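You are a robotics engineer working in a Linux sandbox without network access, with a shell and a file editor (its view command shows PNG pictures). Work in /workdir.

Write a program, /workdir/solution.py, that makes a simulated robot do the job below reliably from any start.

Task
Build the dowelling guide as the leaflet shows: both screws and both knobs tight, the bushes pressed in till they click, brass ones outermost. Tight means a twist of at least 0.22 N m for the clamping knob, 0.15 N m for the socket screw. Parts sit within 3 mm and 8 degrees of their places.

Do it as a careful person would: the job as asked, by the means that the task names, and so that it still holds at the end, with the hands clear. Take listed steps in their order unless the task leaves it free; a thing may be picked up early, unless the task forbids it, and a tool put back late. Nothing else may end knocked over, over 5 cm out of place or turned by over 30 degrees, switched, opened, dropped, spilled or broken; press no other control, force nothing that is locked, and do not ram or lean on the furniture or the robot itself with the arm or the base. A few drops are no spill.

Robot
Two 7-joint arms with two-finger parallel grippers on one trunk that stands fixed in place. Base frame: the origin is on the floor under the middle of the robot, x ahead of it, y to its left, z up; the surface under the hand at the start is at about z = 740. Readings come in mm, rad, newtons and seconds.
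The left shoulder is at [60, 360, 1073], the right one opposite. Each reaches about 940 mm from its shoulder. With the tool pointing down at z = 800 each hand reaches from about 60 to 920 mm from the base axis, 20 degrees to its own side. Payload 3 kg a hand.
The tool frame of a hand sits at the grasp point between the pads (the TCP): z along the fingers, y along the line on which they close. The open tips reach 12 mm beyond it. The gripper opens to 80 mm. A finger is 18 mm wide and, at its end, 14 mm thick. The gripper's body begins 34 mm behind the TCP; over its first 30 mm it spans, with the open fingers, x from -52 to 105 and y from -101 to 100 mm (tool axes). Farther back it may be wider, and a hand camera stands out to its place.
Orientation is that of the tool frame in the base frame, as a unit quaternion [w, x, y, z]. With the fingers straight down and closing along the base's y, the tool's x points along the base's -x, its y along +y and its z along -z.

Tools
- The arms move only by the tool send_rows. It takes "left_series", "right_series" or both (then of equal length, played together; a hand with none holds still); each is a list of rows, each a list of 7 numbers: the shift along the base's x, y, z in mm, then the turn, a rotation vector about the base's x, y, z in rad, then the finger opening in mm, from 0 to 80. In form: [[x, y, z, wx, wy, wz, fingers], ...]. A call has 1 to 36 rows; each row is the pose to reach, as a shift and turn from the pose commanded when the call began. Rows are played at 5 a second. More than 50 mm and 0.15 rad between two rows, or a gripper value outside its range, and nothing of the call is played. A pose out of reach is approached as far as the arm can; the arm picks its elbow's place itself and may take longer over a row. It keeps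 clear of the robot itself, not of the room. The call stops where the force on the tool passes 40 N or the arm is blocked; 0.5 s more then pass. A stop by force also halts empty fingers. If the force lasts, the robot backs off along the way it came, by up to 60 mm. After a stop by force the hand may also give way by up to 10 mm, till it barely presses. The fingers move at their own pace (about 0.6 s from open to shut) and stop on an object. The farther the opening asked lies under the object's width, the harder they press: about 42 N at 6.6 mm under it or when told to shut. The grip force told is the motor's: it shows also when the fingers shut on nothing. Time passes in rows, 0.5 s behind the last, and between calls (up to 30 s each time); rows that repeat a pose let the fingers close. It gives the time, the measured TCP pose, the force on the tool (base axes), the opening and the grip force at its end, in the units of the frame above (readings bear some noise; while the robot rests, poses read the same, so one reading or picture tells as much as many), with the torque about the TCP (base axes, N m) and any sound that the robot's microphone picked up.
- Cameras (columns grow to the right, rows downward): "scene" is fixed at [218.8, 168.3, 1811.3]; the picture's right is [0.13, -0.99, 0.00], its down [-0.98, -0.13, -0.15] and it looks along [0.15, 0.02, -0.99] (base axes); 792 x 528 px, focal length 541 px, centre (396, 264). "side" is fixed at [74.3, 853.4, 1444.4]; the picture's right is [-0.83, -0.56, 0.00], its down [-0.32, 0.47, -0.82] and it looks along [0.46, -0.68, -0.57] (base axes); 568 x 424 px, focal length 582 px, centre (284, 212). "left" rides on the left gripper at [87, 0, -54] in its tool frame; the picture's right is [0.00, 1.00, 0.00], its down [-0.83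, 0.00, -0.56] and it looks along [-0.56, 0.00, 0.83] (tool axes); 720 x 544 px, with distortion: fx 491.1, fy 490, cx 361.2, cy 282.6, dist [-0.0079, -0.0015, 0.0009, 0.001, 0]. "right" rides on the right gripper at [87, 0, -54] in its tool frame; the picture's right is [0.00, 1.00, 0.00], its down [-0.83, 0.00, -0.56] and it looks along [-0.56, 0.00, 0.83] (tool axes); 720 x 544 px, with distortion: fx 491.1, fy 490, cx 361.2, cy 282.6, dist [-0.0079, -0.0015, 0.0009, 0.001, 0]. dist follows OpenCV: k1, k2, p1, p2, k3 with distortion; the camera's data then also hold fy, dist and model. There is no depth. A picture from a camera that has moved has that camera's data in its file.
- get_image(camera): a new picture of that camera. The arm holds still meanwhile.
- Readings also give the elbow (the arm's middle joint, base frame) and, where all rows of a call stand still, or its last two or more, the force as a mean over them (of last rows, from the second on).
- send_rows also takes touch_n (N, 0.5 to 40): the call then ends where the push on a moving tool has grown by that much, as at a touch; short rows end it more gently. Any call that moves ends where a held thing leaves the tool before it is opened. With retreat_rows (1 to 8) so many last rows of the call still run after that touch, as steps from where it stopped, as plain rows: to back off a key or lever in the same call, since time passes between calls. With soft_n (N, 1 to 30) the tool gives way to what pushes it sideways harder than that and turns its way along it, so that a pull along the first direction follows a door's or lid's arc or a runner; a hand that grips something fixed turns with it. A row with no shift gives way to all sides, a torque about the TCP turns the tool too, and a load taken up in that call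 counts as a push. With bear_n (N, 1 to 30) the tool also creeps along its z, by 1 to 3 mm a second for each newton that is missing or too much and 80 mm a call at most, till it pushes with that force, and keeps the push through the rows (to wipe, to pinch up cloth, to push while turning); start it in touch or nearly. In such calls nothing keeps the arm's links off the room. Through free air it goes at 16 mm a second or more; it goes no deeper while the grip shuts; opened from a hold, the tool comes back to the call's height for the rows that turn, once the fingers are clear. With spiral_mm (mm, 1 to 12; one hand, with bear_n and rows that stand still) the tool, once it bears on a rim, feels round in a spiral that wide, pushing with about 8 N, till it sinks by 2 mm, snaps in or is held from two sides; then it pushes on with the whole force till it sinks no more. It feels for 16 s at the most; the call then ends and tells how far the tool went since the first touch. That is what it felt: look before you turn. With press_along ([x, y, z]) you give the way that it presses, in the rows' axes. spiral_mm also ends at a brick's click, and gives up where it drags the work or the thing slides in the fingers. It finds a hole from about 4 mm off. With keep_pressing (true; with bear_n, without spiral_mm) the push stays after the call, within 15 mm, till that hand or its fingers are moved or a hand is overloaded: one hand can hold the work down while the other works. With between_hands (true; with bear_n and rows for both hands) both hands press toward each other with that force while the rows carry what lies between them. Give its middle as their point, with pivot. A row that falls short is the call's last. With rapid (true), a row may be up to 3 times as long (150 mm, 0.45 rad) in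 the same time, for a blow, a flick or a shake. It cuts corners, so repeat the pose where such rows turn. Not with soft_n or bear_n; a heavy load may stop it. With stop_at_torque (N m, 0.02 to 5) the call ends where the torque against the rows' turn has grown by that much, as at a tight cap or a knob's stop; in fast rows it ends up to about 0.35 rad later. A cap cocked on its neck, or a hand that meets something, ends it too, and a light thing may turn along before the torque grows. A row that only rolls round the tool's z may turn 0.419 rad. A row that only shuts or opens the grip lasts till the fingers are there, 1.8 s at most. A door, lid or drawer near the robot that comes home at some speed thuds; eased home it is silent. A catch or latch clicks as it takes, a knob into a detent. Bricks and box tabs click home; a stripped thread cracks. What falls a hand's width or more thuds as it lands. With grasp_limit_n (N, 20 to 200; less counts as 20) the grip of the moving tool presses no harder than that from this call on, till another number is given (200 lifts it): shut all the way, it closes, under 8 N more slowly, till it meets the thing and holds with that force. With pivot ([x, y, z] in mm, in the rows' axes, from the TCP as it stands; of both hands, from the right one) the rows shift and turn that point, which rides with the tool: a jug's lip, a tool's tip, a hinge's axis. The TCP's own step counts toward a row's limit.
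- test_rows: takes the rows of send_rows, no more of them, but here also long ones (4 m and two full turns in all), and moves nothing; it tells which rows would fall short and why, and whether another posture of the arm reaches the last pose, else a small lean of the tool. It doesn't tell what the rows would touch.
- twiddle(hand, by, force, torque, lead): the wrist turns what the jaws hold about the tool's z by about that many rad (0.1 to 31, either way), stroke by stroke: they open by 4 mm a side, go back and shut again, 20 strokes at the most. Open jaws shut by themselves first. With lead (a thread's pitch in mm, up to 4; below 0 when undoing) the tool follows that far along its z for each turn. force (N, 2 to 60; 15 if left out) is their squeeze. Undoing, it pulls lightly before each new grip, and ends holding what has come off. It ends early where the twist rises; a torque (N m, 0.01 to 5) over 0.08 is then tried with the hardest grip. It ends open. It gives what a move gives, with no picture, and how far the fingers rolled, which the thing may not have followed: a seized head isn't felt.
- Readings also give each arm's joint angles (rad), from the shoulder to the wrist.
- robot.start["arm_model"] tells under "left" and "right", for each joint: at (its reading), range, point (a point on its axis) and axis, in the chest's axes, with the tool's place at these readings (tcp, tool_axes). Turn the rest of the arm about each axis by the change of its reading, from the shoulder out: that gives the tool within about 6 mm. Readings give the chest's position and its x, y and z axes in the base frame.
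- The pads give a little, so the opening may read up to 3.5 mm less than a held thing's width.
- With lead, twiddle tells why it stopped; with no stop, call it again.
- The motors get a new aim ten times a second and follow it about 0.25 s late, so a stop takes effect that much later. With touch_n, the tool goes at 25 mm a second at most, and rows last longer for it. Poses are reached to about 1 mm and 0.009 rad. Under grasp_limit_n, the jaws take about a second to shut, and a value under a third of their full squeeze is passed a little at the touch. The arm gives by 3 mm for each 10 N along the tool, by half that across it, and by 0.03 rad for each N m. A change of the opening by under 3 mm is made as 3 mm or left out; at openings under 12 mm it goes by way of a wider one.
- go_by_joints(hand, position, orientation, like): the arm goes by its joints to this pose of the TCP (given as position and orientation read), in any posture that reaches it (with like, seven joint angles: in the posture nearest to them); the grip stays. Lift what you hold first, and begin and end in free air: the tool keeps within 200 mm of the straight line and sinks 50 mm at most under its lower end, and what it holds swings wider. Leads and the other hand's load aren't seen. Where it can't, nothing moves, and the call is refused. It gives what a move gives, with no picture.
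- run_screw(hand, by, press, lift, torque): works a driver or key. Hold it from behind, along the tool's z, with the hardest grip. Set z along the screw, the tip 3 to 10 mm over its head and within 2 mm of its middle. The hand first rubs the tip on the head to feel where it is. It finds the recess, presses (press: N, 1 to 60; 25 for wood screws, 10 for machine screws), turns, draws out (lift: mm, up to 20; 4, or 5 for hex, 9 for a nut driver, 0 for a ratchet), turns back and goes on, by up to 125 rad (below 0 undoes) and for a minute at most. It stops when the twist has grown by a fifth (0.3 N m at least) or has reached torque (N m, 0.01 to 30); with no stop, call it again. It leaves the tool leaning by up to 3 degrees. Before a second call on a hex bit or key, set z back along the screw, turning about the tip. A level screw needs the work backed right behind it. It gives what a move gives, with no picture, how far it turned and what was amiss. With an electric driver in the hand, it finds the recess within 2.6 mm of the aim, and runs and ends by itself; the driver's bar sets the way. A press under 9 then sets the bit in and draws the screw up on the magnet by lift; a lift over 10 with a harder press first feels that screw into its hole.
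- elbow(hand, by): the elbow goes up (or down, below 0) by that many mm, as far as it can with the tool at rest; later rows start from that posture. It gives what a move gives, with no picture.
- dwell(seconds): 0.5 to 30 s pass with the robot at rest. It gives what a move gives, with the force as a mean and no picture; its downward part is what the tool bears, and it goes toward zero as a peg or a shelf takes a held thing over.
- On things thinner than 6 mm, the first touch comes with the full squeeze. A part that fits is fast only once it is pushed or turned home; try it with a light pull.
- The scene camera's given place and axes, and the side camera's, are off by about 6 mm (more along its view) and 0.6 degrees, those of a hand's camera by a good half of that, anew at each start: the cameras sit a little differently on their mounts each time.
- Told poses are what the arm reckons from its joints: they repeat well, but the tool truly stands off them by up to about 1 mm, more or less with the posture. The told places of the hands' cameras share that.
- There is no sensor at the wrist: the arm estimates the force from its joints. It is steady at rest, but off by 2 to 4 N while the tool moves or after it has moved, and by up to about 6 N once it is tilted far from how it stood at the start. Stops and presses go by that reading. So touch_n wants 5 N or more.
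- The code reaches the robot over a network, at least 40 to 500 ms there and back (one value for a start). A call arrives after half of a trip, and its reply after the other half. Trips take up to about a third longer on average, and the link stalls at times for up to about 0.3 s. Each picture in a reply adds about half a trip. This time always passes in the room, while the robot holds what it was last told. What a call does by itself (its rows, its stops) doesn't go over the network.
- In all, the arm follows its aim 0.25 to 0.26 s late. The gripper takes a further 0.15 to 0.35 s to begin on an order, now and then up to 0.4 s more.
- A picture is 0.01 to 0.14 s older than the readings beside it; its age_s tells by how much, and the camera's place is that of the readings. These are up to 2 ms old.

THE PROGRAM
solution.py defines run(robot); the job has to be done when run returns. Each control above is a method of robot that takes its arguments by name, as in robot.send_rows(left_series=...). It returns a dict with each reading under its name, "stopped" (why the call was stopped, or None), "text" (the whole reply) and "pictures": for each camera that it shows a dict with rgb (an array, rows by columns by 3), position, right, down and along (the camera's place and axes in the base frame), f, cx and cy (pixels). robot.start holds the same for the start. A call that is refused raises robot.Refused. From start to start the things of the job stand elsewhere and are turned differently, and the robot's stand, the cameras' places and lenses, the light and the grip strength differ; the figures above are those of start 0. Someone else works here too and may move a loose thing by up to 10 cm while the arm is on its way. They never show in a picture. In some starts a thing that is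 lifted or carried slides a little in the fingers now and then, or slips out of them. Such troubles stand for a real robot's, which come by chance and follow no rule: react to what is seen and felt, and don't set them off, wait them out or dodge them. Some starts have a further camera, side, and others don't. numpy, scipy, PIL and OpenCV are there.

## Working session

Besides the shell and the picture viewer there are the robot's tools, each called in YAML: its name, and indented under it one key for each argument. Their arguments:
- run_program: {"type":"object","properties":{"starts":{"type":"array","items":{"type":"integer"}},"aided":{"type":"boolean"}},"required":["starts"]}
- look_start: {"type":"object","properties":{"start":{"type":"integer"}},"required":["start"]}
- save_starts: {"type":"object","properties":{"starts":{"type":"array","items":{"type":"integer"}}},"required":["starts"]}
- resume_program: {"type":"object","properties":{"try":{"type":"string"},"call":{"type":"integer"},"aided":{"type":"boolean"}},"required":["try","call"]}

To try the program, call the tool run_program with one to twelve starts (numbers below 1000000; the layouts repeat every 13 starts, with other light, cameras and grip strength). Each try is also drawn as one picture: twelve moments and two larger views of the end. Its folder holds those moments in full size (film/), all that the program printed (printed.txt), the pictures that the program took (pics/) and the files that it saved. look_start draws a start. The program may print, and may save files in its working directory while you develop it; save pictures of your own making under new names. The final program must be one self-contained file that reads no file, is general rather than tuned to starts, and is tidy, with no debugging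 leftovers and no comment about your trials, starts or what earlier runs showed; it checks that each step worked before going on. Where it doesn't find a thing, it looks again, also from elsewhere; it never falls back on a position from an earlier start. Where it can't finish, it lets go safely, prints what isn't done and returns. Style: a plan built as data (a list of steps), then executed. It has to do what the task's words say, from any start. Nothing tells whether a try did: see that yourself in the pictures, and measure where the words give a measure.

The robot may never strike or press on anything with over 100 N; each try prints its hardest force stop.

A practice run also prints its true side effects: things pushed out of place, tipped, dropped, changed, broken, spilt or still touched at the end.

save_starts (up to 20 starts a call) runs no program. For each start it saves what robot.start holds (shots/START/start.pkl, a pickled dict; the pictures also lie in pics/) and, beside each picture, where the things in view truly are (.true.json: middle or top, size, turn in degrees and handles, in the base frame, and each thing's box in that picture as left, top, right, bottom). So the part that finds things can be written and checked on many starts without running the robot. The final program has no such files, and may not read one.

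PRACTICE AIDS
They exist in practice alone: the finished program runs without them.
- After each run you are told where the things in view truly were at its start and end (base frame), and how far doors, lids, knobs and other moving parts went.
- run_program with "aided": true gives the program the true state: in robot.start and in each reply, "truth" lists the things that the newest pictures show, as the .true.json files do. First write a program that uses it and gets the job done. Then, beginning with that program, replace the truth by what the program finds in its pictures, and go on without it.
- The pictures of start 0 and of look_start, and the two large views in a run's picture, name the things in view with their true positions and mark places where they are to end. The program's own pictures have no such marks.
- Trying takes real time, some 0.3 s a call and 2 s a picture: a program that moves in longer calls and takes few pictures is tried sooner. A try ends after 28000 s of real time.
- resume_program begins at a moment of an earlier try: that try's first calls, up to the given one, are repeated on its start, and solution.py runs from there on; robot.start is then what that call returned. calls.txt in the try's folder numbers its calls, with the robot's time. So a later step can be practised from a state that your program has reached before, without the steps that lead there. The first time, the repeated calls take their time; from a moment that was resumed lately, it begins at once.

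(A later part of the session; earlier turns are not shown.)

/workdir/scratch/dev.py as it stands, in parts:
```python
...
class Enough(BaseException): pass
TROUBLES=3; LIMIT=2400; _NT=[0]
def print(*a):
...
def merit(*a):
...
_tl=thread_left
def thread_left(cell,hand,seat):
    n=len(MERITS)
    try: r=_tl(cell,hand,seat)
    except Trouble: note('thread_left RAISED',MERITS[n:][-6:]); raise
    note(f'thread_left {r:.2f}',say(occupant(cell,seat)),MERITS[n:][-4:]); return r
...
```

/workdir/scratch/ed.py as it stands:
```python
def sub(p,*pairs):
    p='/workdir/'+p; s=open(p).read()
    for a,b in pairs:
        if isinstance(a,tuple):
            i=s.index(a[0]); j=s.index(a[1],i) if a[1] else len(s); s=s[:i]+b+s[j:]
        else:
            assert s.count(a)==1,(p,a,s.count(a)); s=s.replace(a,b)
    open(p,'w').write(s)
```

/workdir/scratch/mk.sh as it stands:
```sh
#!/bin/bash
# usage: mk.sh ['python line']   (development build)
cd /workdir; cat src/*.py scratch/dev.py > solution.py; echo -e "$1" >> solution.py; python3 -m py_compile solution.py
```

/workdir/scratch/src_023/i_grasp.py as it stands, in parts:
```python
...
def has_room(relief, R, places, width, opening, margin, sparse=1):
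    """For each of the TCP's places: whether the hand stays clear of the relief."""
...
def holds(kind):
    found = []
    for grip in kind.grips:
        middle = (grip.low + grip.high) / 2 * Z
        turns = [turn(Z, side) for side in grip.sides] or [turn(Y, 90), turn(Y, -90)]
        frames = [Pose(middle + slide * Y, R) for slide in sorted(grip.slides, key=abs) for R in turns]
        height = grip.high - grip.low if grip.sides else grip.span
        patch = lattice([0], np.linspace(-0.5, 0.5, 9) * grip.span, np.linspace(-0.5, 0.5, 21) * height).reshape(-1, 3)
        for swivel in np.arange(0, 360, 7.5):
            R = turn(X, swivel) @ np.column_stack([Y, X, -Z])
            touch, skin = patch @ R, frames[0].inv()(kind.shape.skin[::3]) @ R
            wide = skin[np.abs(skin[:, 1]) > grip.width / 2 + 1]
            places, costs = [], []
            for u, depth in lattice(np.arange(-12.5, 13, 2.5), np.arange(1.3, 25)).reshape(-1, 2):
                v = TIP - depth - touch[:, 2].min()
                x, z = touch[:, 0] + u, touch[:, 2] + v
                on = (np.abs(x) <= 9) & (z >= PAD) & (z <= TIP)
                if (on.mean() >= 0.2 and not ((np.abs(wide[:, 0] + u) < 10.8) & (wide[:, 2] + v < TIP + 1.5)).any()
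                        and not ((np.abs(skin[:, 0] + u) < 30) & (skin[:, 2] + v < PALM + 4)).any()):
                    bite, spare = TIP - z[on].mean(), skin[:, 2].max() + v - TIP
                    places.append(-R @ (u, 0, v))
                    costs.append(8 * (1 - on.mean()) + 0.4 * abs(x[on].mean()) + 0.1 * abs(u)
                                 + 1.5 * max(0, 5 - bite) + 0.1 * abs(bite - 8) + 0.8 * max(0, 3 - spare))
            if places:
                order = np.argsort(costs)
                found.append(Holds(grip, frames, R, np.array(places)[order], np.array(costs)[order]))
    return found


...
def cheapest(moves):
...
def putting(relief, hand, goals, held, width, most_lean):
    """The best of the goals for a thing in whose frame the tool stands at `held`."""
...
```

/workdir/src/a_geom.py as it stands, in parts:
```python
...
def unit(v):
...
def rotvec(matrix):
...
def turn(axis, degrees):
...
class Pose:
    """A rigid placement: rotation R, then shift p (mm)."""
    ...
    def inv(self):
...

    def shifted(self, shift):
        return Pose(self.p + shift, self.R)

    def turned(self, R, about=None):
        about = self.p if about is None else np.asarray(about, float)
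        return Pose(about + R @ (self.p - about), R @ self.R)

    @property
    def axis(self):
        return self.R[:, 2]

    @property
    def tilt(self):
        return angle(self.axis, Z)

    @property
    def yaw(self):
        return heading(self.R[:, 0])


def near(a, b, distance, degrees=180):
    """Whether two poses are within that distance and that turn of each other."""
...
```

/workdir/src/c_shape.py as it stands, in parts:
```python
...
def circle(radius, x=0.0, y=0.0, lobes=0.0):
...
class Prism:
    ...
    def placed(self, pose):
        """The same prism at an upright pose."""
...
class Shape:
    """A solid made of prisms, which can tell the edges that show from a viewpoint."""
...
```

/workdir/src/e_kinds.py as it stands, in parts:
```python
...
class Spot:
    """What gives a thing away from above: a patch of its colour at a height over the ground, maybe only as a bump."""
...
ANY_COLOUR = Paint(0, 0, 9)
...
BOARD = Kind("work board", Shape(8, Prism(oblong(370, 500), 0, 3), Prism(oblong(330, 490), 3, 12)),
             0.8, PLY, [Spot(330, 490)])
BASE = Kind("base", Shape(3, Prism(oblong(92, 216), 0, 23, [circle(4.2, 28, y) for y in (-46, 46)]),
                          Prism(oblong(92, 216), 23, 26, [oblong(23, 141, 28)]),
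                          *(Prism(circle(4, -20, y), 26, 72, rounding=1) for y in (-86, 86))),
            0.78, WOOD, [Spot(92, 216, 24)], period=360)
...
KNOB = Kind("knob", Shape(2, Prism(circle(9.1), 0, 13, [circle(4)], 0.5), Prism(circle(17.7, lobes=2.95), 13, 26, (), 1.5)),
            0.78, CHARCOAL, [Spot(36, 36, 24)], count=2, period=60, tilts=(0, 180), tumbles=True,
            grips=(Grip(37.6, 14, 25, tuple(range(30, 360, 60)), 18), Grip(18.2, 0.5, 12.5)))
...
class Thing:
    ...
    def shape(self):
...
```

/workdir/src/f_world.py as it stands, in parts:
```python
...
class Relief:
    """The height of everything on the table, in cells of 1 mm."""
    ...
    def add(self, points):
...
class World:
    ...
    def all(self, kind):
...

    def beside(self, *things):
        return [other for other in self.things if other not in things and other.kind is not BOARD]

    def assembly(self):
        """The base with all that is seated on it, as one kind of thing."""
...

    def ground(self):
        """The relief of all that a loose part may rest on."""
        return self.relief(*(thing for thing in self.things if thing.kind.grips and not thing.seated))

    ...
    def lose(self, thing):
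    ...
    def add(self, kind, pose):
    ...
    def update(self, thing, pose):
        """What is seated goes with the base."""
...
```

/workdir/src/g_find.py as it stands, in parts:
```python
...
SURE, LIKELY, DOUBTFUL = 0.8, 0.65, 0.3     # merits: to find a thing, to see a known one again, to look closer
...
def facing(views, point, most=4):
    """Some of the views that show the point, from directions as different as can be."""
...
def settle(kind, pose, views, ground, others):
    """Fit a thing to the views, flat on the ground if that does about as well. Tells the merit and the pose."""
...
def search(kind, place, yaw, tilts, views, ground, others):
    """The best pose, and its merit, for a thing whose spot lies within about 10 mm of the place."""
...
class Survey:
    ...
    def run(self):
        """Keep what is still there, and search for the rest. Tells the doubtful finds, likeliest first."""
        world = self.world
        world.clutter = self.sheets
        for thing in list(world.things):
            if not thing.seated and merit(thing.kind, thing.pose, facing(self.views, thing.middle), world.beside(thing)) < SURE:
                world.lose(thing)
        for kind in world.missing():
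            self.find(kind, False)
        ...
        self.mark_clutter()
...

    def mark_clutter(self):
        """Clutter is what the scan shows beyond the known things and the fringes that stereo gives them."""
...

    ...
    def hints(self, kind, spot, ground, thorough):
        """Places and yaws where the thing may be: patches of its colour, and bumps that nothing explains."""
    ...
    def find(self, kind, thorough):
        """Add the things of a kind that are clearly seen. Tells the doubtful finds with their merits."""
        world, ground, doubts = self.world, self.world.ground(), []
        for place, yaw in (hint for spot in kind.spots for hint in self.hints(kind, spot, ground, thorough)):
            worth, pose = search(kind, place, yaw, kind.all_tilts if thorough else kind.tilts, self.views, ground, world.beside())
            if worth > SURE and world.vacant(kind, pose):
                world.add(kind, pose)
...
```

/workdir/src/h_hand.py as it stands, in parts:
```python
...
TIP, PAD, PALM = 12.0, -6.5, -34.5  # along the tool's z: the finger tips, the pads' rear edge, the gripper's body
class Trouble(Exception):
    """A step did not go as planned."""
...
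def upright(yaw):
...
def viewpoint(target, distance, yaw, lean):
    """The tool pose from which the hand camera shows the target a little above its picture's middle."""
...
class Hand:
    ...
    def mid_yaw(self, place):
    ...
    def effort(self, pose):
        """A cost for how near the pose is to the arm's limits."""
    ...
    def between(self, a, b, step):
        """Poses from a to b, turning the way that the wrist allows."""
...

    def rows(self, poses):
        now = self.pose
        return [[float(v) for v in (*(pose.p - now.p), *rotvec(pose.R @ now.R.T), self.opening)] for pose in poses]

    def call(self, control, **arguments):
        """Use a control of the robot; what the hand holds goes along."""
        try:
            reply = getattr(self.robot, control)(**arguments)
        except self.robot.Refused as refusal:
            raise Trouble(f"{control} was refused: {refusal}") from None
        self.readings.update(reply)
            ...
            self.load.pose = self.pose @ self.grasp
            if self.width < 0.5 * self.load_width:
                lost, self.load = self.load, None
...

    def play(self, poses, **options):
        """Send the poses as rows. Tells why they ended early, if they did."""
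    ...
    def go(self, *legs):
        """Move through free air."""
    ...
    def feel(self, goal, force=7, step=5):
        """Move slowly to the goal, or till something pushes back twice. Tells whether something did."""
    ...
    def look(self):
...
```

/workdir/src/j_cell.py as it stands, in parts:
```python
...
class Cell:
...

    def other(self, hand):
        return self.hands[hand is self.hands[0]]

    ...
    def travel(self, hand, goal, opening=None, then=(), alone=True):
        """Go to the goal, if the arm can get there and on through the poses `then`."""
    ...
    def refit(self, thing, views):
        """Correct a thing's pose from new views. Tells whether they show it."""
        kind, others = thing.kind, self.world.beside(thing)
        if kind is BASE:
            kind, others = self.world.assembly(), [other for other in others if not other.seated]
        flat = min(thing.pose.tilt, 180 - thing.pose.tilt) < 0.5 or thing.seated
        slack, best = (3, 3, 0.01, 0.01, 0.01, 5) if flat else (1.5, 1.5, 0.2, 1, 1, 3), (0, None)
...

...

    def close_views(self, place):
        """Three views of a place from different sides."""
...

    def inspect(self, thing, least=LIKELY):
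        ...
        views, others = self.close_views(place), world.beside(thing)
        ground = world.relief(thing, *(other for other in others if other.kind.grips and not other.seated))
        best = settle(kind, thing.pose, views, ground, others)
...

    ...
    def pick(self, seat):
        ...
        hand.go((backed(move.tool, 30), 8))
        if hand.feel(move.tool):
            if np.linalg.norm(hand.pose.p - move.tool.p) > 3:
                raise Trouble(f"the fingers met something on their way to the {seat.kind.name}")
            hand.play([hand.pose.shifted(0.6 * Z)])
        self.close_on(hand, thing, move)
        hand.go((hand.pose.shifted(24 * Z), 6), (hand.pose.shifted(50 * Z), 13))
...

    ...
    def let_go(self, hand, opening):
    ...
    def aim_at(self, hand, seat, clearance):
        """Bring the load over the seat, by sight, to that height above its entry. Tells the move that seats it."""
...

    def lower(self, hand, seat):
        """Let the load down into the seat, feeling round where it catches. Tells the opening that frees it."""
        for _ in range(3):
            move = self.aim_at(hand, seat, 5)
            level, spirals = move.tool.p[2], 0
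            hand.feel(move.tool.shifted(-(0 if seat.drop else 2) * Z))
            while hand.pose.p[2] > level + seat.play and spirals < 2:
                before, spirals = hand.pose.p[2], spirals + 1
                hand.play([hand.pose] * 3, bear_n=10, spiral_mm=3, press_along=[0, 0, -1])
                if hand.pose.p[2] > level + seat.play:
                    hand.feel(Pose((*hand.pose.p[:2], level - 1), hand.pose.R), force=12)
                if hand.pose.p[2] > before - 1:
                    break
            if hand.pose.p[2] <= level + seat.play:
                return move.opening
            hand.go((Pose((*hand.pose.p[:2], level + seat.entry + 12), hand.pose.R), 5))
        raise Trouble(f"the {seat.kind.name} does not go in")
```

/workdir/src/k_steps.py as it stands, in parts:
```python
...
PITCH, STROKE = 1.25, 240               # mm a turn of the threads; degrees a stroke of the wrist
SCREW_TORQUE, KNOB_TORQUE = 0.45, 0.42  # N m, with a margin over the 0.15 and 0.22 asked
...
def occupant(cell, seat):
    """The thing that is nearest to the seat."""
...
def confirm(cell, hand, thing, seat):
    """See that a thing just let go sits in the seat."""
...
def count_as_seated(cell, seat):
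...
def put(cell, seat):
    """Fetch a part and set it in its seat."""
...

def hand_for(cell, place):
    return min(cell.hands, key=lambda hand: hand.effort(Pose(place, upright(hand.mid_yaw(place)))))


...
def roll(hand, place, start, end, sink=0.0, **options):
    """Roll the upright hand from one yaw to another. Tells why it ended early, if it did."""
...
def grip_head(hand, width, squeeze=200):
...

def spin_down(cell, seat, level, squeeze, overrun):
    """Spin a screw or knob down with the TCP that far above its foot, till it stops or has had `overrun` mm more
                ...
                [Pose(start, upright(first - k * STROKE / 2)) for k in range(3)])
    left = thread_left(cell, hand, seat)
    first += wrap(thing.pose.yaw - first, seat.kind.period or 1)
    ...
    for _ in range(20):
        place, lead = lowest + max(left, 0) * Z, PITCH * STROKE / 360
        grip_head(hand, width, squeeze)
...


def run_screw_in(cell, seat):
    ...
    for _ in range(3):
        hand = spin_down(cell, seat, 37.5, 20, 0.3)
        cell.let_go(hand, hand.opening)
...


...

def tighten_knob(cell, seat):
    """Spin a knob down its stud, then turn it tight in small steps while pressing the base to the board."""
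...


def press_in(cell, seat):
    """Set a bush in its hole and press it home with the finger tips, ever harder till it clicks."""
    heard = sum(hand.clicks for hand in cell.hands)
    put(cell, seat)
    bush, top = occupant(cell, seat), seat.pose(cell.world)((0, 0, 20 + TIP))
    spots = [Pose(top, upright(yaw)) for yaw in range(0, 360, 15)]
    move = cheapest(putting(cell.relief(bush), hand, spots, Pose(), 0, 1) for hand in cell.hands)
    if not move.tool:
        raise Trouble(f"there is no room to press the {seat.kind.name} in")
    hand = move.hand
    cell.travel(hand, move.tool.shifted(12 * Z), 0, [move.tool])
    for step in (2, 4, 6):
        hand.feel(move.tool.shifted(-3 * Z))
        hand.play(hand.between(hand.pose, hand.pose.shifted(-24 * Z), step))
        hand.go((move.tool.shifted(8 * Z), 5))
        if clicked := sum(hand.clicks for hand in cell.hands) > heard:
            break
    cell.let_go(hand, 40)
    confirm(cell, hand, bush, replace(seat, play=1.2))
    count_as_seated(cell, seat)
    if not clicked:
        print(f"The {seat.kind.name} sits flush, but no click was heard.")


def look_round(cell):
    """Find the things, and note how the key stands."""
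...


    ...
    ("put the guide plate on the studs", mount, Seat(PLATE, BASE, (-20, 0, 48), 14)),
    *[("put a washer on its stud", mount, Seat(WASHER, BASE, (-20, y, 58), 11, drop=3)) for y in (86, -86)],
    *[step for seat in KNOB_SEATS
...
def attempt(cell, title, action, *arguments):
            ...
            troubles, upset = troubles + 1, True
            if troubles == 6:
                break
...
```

```bash
cd /workdir; python3 - <<'EOF'
exec(open('/workdir/scratch/ed.py').read())
sub('src/h_hand.py',
(('    def rows(self, poses):','    def call('),'''    def rows(self, poses):
        """The poses as shifts and turns from here. Turns run on past half a circle."""
        now, rows, last = self.pose, [], np.zeros(3)
        for pose in poses:
            short = rotvec(pose.R @ now.R.T)
            last = min((short, short - 2 * np.pi * unit(short)), key=lambda vector: np.linalg.norm(vector - last))
            rows.append([float(v) for v in (*(pose.p - now.p), *last, self.opening)])
        return rows

'''),
('''            if self.width < 0.5 * self.load_width:''','''            if "left the tool" in reply["text"] or self.width < 0.5 * self.load_width:'''))
sub('src/f_world.py',
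(('    def beside(self','    def ground(self)'),'''    def placed(self):
        """What is seated has no known place while the base is lost."""
        return [thing for thing in self.things if self.all(BASE) or not thing.seated]

    def beside(self, thing=None):
        """The things that may hide this one."""
        return [other for other in self.placed() if other is not thing and other.kind is not BOARD
                and not (other.seated and thing and thing.kind is BASE)]

    def looks(self, kind):
        """The kind as it now looks: the base with all that is seated on it."""
        riders = [thing for thing in self.things if thing.seated]
        if kind is not BASE or not riders:
            return kind
        local = next(thing for thing in self.things + self.lost if thing.kind is BASE).pose.inv()
        prisms = [prism.placed(local @ thing.pose) for thing in riders for prism in thing.shape.prisms]
        return replace(BASE, shape=Shape(3, *BASE.shape.prisms, *prisms), clarity=0.7, paint=ANY_COLOUR,
                       spots=[Spot(92, 216, 24, bump=True)])

    def relief(self, *without):
        relief = Relief(self.clutter)
        for thing in self.placed():
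            if thing not in without:
                relief.add(thing.pose(thing.shape.skin))
        return relief

'''))
sub('src/g_find.py',
('''            if not thing.seated and merit(thing.kind, thing.pose, facing(self.views, thing.middle), world.beside(thing)) < SURE:
                world.lose(thing)
''','''            if not thing.seated and not self.shows(thing):
                world.lose(thing)
'''),
('''    def mark_clutter(self):''','''    def shows(self, thing):
        """Whether a thing is where it was, or as good as."""
        kind, views, others = self.world.looks(thing.kind), facing(self.views, thing.middle), self.world.beside(thing)
        if not views or merit(kind, thing.pose, views, others) > SURE:
            return bool(views)
        worth, pose = settle(kind, thing.pose, views, self.world.ground(), others)
        if worth > (SURE if kind.grips else LIKELY):
            self.world.update(thing, pose)
        return thing.pose is pose

    def mark_clutter(self):'''),
('''        world, ground, doubts = self.world, self.world.ground(), []
        for place, yaw in (hint for spot in kind.spots for hint in self.hints(kind, spot, ground, thorough)):
            worth, pose = search(kind, place, yaw, kind.all_tilts if thorough else kind.tilts, self.views, ground, world.beside())
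''','''        world, ground, looks, doubts = self.world, self.world.ground(), self.world.looks(kind), []
        for place, yaw in (hint for spot in looks.spots for hint in self.hints(looks, spot, ground, thorough)):
            worth, pose = search(looks, place, yaw, kind.all_tilts if thorough else kind.tilts, self.views, ground, world.beside())
'''))
sub('src/j_cell.py',
('''        kind, others = thing.kind, self.world.beside(thing)
        if kind is BASE:
            kind, others = self.world.assembly(), [other for other in others if not other.seated]
''','''        kind, others = self.world.looks(thing.kind), self.world.beside(thing)
'''),
(('    def close_views(self','        ground = world.relief(thing'),'''    def viewpoints(self, hand, place):
        """Poses from which a hand can see a place from different sides."""
        relief, found = self.relief(), []
        for off in (100, 0, -100):
            poses = (viewpoint(place, distance, hand.mid_yaw(place) + off + more, lean)
                     for distance in (190, 230, 280, 340) for lean in (4, 20, -12) for more in (0, 25, -25))
            found += islice((pose for pose in poses if hand.effort(pose) < 9 and has_room(relief, pose.R, pose.p, 0, 80, 10)), 1)
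        return found

    def inspect(self, thing, least=LIKELY):
        """Work out a thing's pose anew from close views. Tells whether it is still about where it was."""
        world, views = self.world, []
        kind, place, others = world.looks(thing.kind), thing.pose(thing.kind.landmark), world.beside(thing)
        plans = [(hand, self.viewpoints(hand, place)) for hand in self.hands]
        hand, poses = min(plans, key=lambda plan: sum(plan[0].effort(pose) - 20 for pose in plan[1]))
        for pose in poses:
            self.travel(hand, pose, None if hand.load else 30)
            views.append(hand.look())
        if not views:
            return False
'''),
('''        if hand.feel(move.tool):
            if np.linalg.norm(hand.pose.p - move.tool.p) > 3:
                raise Trouble(f"the fingers met something on their way to the {seat.kind.name}")
            hand.play([hand.pose.shifted(0.6 * Z)])
''','''        bite = thing.pose(thing.shape.sample)[:, 2].max() - move.tool(TIP * Z)[2]
        if hand.feel(move.tool.shifted(-np.clip(4 - bite, 0, 3) * Z)):
            if not near(hand.pose, move.tool, 3):
                raise Trouble(f"the fingers met something on their way to the {seat.kind.name}")
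            hand.play([hand.pose.shifted(0.4 * Z)])
'''))
sub('src/i_grasp.py',
('''+ 1.5 * max(0, 5 - bite) + 0.1''','''+ 1.5 * max(0, 5 - bite) + 4 * max(0, 3 - bite) + 0.1'''))
sub('src/k_steps.py',
(('def hand_for(','def thread_left'),''),
(('def spin_down(','    left = thread_left'),'''def spin_down(cell, seat, level, squeeze, press, overrun):
    """Spin a screw or knob down with the TCP `level` mm above its foot, in the last turn `press` mm less, till it
    stops or has had `overrun` mm more thread than it needs. Tells the hand, which stays open round it."""
    thing, width = occupant(cell, seat), seat.kind.grips[0].width
    start = thing.pose.p + level * Z
    strokes = {hand: [Pose(start, upright(hand.mid_yaw(start) + off)) for off in (118, 0, 118 - STROKE)] for hand in cell.hands}
    hand = min(strokes, key=lambda hand: sum(map(hand.effort, strokes[hand])))
    first = hand.mid_yaw(start) + 118
    cell.travel(hand, Pose(start + 40 * Z, upright(first)), width + 12, strokes[hand])
'''),
('place, lead = lowest + max(left, 0) * Z, PITCH * STROKE / 360','place, lead = lowest + (max(left, 0) - press * (left < PITCH)) * Z, PITCH * STROKE / 360'),
('spin_down(cell, seat, 37.5, 20, 0.3)','spin_down(cell, seat, 37.5, 20, 0, 0.3)'),
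(('def tighten_knob','def press_in'),'''def turn_tight(hand):
    """Turn what the hand holds in small steps, pressing the base to the board. Tells whether it went tight."""
    twists = [0.0]
    hand.play([hand.pose.shifted(-3.5 * Z)] * 2)
    while not (tight := min(twists[-2:]) > KNOB_TORQUE - 0.08 and np.mean(twists[-2:]) > KNOB_TORQUE):
        if len(twists) > (10 if twists[-1] < KNOB_TORQUE / 2 else 16):
            break
        hand.play([hand.pose.turned(turn(Z, -4))] * 3)
        twists.append(hand.twist)
    hand.play([hand.pose.turned(turn(Z, 1)).shifted(3 * Z)] * 2)
    return tight


def tighten_knob(cell, seat):
    """Spin a knob down its stud and turn it tight."""
    for _ in range(6):
        hand, knob = spin_down(cell, seat, 25.5, 200, 2.5, 1.2), occupant(cell, seat)
        last = hand.yaw(hand.pose)
        if last < hand.mid_yaw(knob.middle) - 60:
            roll(hand, hand.pose.p, last, last + 120)
        grip_head(hand, KNOB.grips[0].width)
        tight = turn_tight(hand)
        knob.pose = Pose(knob.pose.p, turn(Z, hand.yaw(hand.pose)))
        cell.let_go(hand, 50)
        if thread_left(cell, hand, seat) < 1.5 and tight:
            return
    raise Trouble("the knob does not go tight")


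'''),
('11, drop=3))','8, drop=6))'),
('if troubles == 6:','if troubles == 8:'))
sub('scratch/dev.py',("TROUBLES=3;","TROUBLES=5;"))
EOF
sed -n '458,507p' runs/025_start0/trace.txt | sed -E "s/\[\"stopped in row ([0-9]+) \([a-z]+ hand\): the force on the tool changed by as much.*/TOUCH row \1/; s/ send / /; s/ moved \[0\. 0\. 0\.\]//; s/ +cpu 0\.[0-9]$//" | cut -c1-230 | tail -24; grep -h -E "heard|40 N|force passed|force on the tool pass" runs/025_start0/trace.txt | cut -c1-330
```

```text
refit True guide plate [460.1 114.5 805. ] yaw 179.0 tilt 0.0 err[ 0.1 -0.5 -0. ] yaw -91.0 tilt 0 moved [ 0.  -0.1 -0. ] [1.09]
   #373 621.2 l 2  p[458.7, 61.3, 839.3] F[0.5, -0.6, -1.4] T-0.02 w18.9 
   #374 622.5 l 5 {'touch_n': 7} p[459.4, 61.1, 832.1] F[0.1, 0.8, -0.1] T-0.02 w18.9 TOUCH row 3
   #375 623.6 l 3 {'touch_n': 7} p[459.4, 61.2, 831.7] F[-0.7, 0.9, -1.6] T-0.06 w18.9 TOUCH row 2
   #376 630.5 l 3 {'bear_n': 10, 'spiral_mm': 3, 'press_along': [0, 0, -1]} p[459.2, 59.0, 825.3] F[0.3, 1.0, -0.7] T-0.04 w18.4 ['the left tool went since the first touch: [-0.3, -1.9, -0.2]', 'stopped in row 3 (left hand): it sa
   #377 631.7 l 1  p[459.1, 59.0, 825.3] F[0.4, 0.9, -1.7] T-0.03 w28.5 
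   #378 633.3 l 5  p[459.2, 59.4, 870.4] F[-0.6, 0.7, -0.7] T-0.22 w28.5 
   #379 pic 82 left confirm
refit True base [479.9 112.5 788. ] yaw -0.9 tilt 0.0 err[-0.1  0.5 -0. ] yaw -91.0 tilt 0 moved [-0.2 -1.9  0. ] [0.82]
refit True guide plate [459.9 112.6 805. ] yaw 178.8 tilt 0.0 err[-0.1 -0.4 -0. ] yaw -91.0 tilt 0 moved [ 0.  -0.1  0. ] [1.12]
refit True brass bush [459.1  57.5 809.9] yaw -31.3 tilt 0.0 err[ 0.1 -1.5 -1.1] yaw -78.0 tilt 0 moved [ 0.2 -1.1  0. ] [0.94]
   #381 637.4 l 14  p[439.0, 471.1, 1039.6] F[-0.6, 1.6, -1.7] T-0.13 w28.5 
   #383 641.8 r 18  p[458.7, 57.7, 843.6] F[-0.6, -1.5, 2.5] T-0.13 w0.0 
   #384 643.2 r 4 {'touch_n': 7} p[459.0, 57.7, 833.2] F[-1.8, -1.2, 4.3] T-0.12 w0.0 TOUCH row 4
   #385 644.3 r 2 {'touch_n': 7} p[459.0, 57.7, 833.2] F[-1.8, -1.3, 2.8] T-0.06 w0.0 TOUCH row 2
   #386 646.9 r 12  p[459.7, 57.6, 832.1] F[-1.2, -0.9, 2.6] T-0.13 w5.8 ['heard: snap', 'stopped in row 10 (right hand): the force on the tool passed its limit at 43 N (the readings are from after the stop); the commanded pose is
   #387 648.1 r 3  p[458.3, 57.7, 839.3] F[-1.1, -1.0, 1.0] T-0.13 w0.0 
   #388 649.6 r 1  p[458.3, 57.7, 839.3] F[-1.1, -1.0, 1.0] T-0.11 w40.0 
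   #389 651.2 r 5  p[459.2, 57.4, 884.4] F[-0.3, -1.5, 0.7] T-0.08 w40.0 
   #390 pic 83 right confirm
refit True base [479.9 112.4 788. ] yaw -0.8 tilt 0.0 err[-0.1  0.4 -0. ] yaw -91.0 tilt 0 moved [ 0.  -0.1 -0. ] [0.92]
refit True guide plate [459.9 112.5 805. ] yaw 178.9 tilt 0.0 err[-0.1 -0.5 -0. ] yaw -91.0 tilt 0 moved [ 0.  0. -0.] [1.13]
refit True brass bush [458.9  58.6 809.9] yaw -31.4 tilt 0.0 err[-0.1 -0.4 -0.1] yaw -77.0 tilt 0 moved [-0.1  0.   0. ] [1.05]
STEP 19 press a steel bush in call 390 t 651.2 real 1257
   #386 646.9 send r 12  p[459.7, 57.6, 832.1] F[-1.2, -0.9, 2.6] T-0.13 w5.8 ['heard: snap', 'stopped in row 10 (right hand): the force on the tool passed its limit at 43 N (the readings are from after the stop); the commanded pose is now the measured one']
   #407 677.7 send l 5 {'touch_n': 7} p[460.2, 96.2, 824.8] F[0.8, 0.2, -3.7] T0.14 w18.9 ['heard: snap', "stopped in row 5 (left hand): the force on the tool changed by as much as was asked; the commanded pose now lies on the row's line, as far along as the tool got"]
   #425 705.7 send l 12  p[461.2, 96.0, 832.4] F[1.0, -0.5, -0.5] T0.02 w3.7 ['stopped in row 9 (left hand): the force on the tool passed its limit at 46 N (the readings are from after the stop); the commanded pose is now the measured one']
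   #446 735.6 send l 3 {'bear_n': 10, 'spiral_mm': 3, 'press_along': [0, 0, -1]} p[460.8, 131.3, 824.5] F[-1.9, 1.0, 0.1] T0.06 w18.9 ['the left tool went since the first touch: [0.0, 0.1, -8.1]', 'heard: snap', 'stopped in row 3 (left hand): it sank and bears again, or is held from two sides; the commanded pose is now the measu
   #454 746.5 send l 12  p[461.7, 132.0, 832.4] F[0.9, 0.2, -0.5] T0.0 w0.0 ['stopped in row 9 (left hand): the force on the tool passed its limit at 44 N (the readings are from after the stop); the commanded pose is now the measured one']
   #486 793.9 send l 12  p[462.5, 167.3, 832.4] F[0.9, -1.1, 0.8] T0.06 w0.0 ['heard: snap', 'stopped in row 9 (left hand): the force on the tool passed its limit at 43 N (the readings are from after the stop); the commanded pose is now the measured one']
```

```bash
cd /workdir; python3 - <<'EOF'
exec(open('/workdir/scratch/ed.py').read())
sub('src/j_cell.py',
(('    def lower(self',None),'''    def lower(self, hand, seat):
        """Let the load down into the seat, feeling round where it catches. Tells the opening that frees it."""
        for _ in range(3):
            move = self.aim_at(hand, seat, 5)
            level, caught = move.tool.p[2], np.inf
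            hand.feel(move.tool.shifted(-(0 if seat.drop else 2) * Z))
            for spiral in (False, True, False, True, False):
                if hand.pose.p[2] <= level + seat.play or spiral and hand.pose.p[2] > caught - 1:
                    break
                if spiral:
                    caught = hand.pose.p[2]
                    hand.play([hand.pose] * 3, bear_n=10, spiral_mm=3, press_along=[0, 0, -1])
                else:
                    hand.feel(Pose((*hand.pose.p[:2], level - 1), hand.pose.R), force=10)
            if hand.pose.p[2] <= level + seat.play:
                return move.opening
            hand.go((Pose((*hand.pose.p[:2], level + seat.entry + 12), hand.pose.R), 5))
        raise Trouble(f"the {seat.kind.name} does not go in")
'''))
sub('src/k_steps.py',
(('def press_in','def look_round'),'''def press_in(cell, seat):
    """Set a bush in its hole and, unless it has clicked by then, press it with the finger tips, ever harder."""
    heard = cell.clicks
    put(cell, seat)
    if cell.clicks == heard:
        bush, top = occupant(cell, seat), seat.pose(cell.world)((0, 0, 20 + TIP))
        spots = [Pose(top, upright(yaw)) for yaw in range(0, 360, 15)]
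        move = cheapest(putting(cell.relief(bush), hand, spots, Pose(), 0, 1) for hand in cell.hands)
        if not (hand := move.hand):
            raise Trouble(f"there is no room to press the {seat.kind.name} in")
        cell.travel(hand, move.tool.shifted(12 * Z), 0, [move.tool])
        for step in (2, 4, 6):
            if cell.clicks == heard:
                hand.feel(move.tool.shifted(-3 * Z))
                hand.play(hand.between(hand.pose, hand.pose.shifted(-24 * Z), step))
                hand.go((move.tool.shifted(8 * Z), 5))
        cell.let_go(hand, 40)
        confirm(cell, hand, bush, replace(seat, play=1.2))
    count_as_seated(cell, seat)
    if cell.clicks == heard:
        print(f"The {seat.kind.name} sits flush, but no click was heard.")


'''))
sub('src/j_cell.py',('''    def other(self, hand):''','''    @property
    def clicks(self):
        return sum(hand.clicks for hand in self.hands)

    def other(self, hand):'''))
EOF
scratch/mk.sh 'LIMIT=4000'
```

```text
(no output)
```

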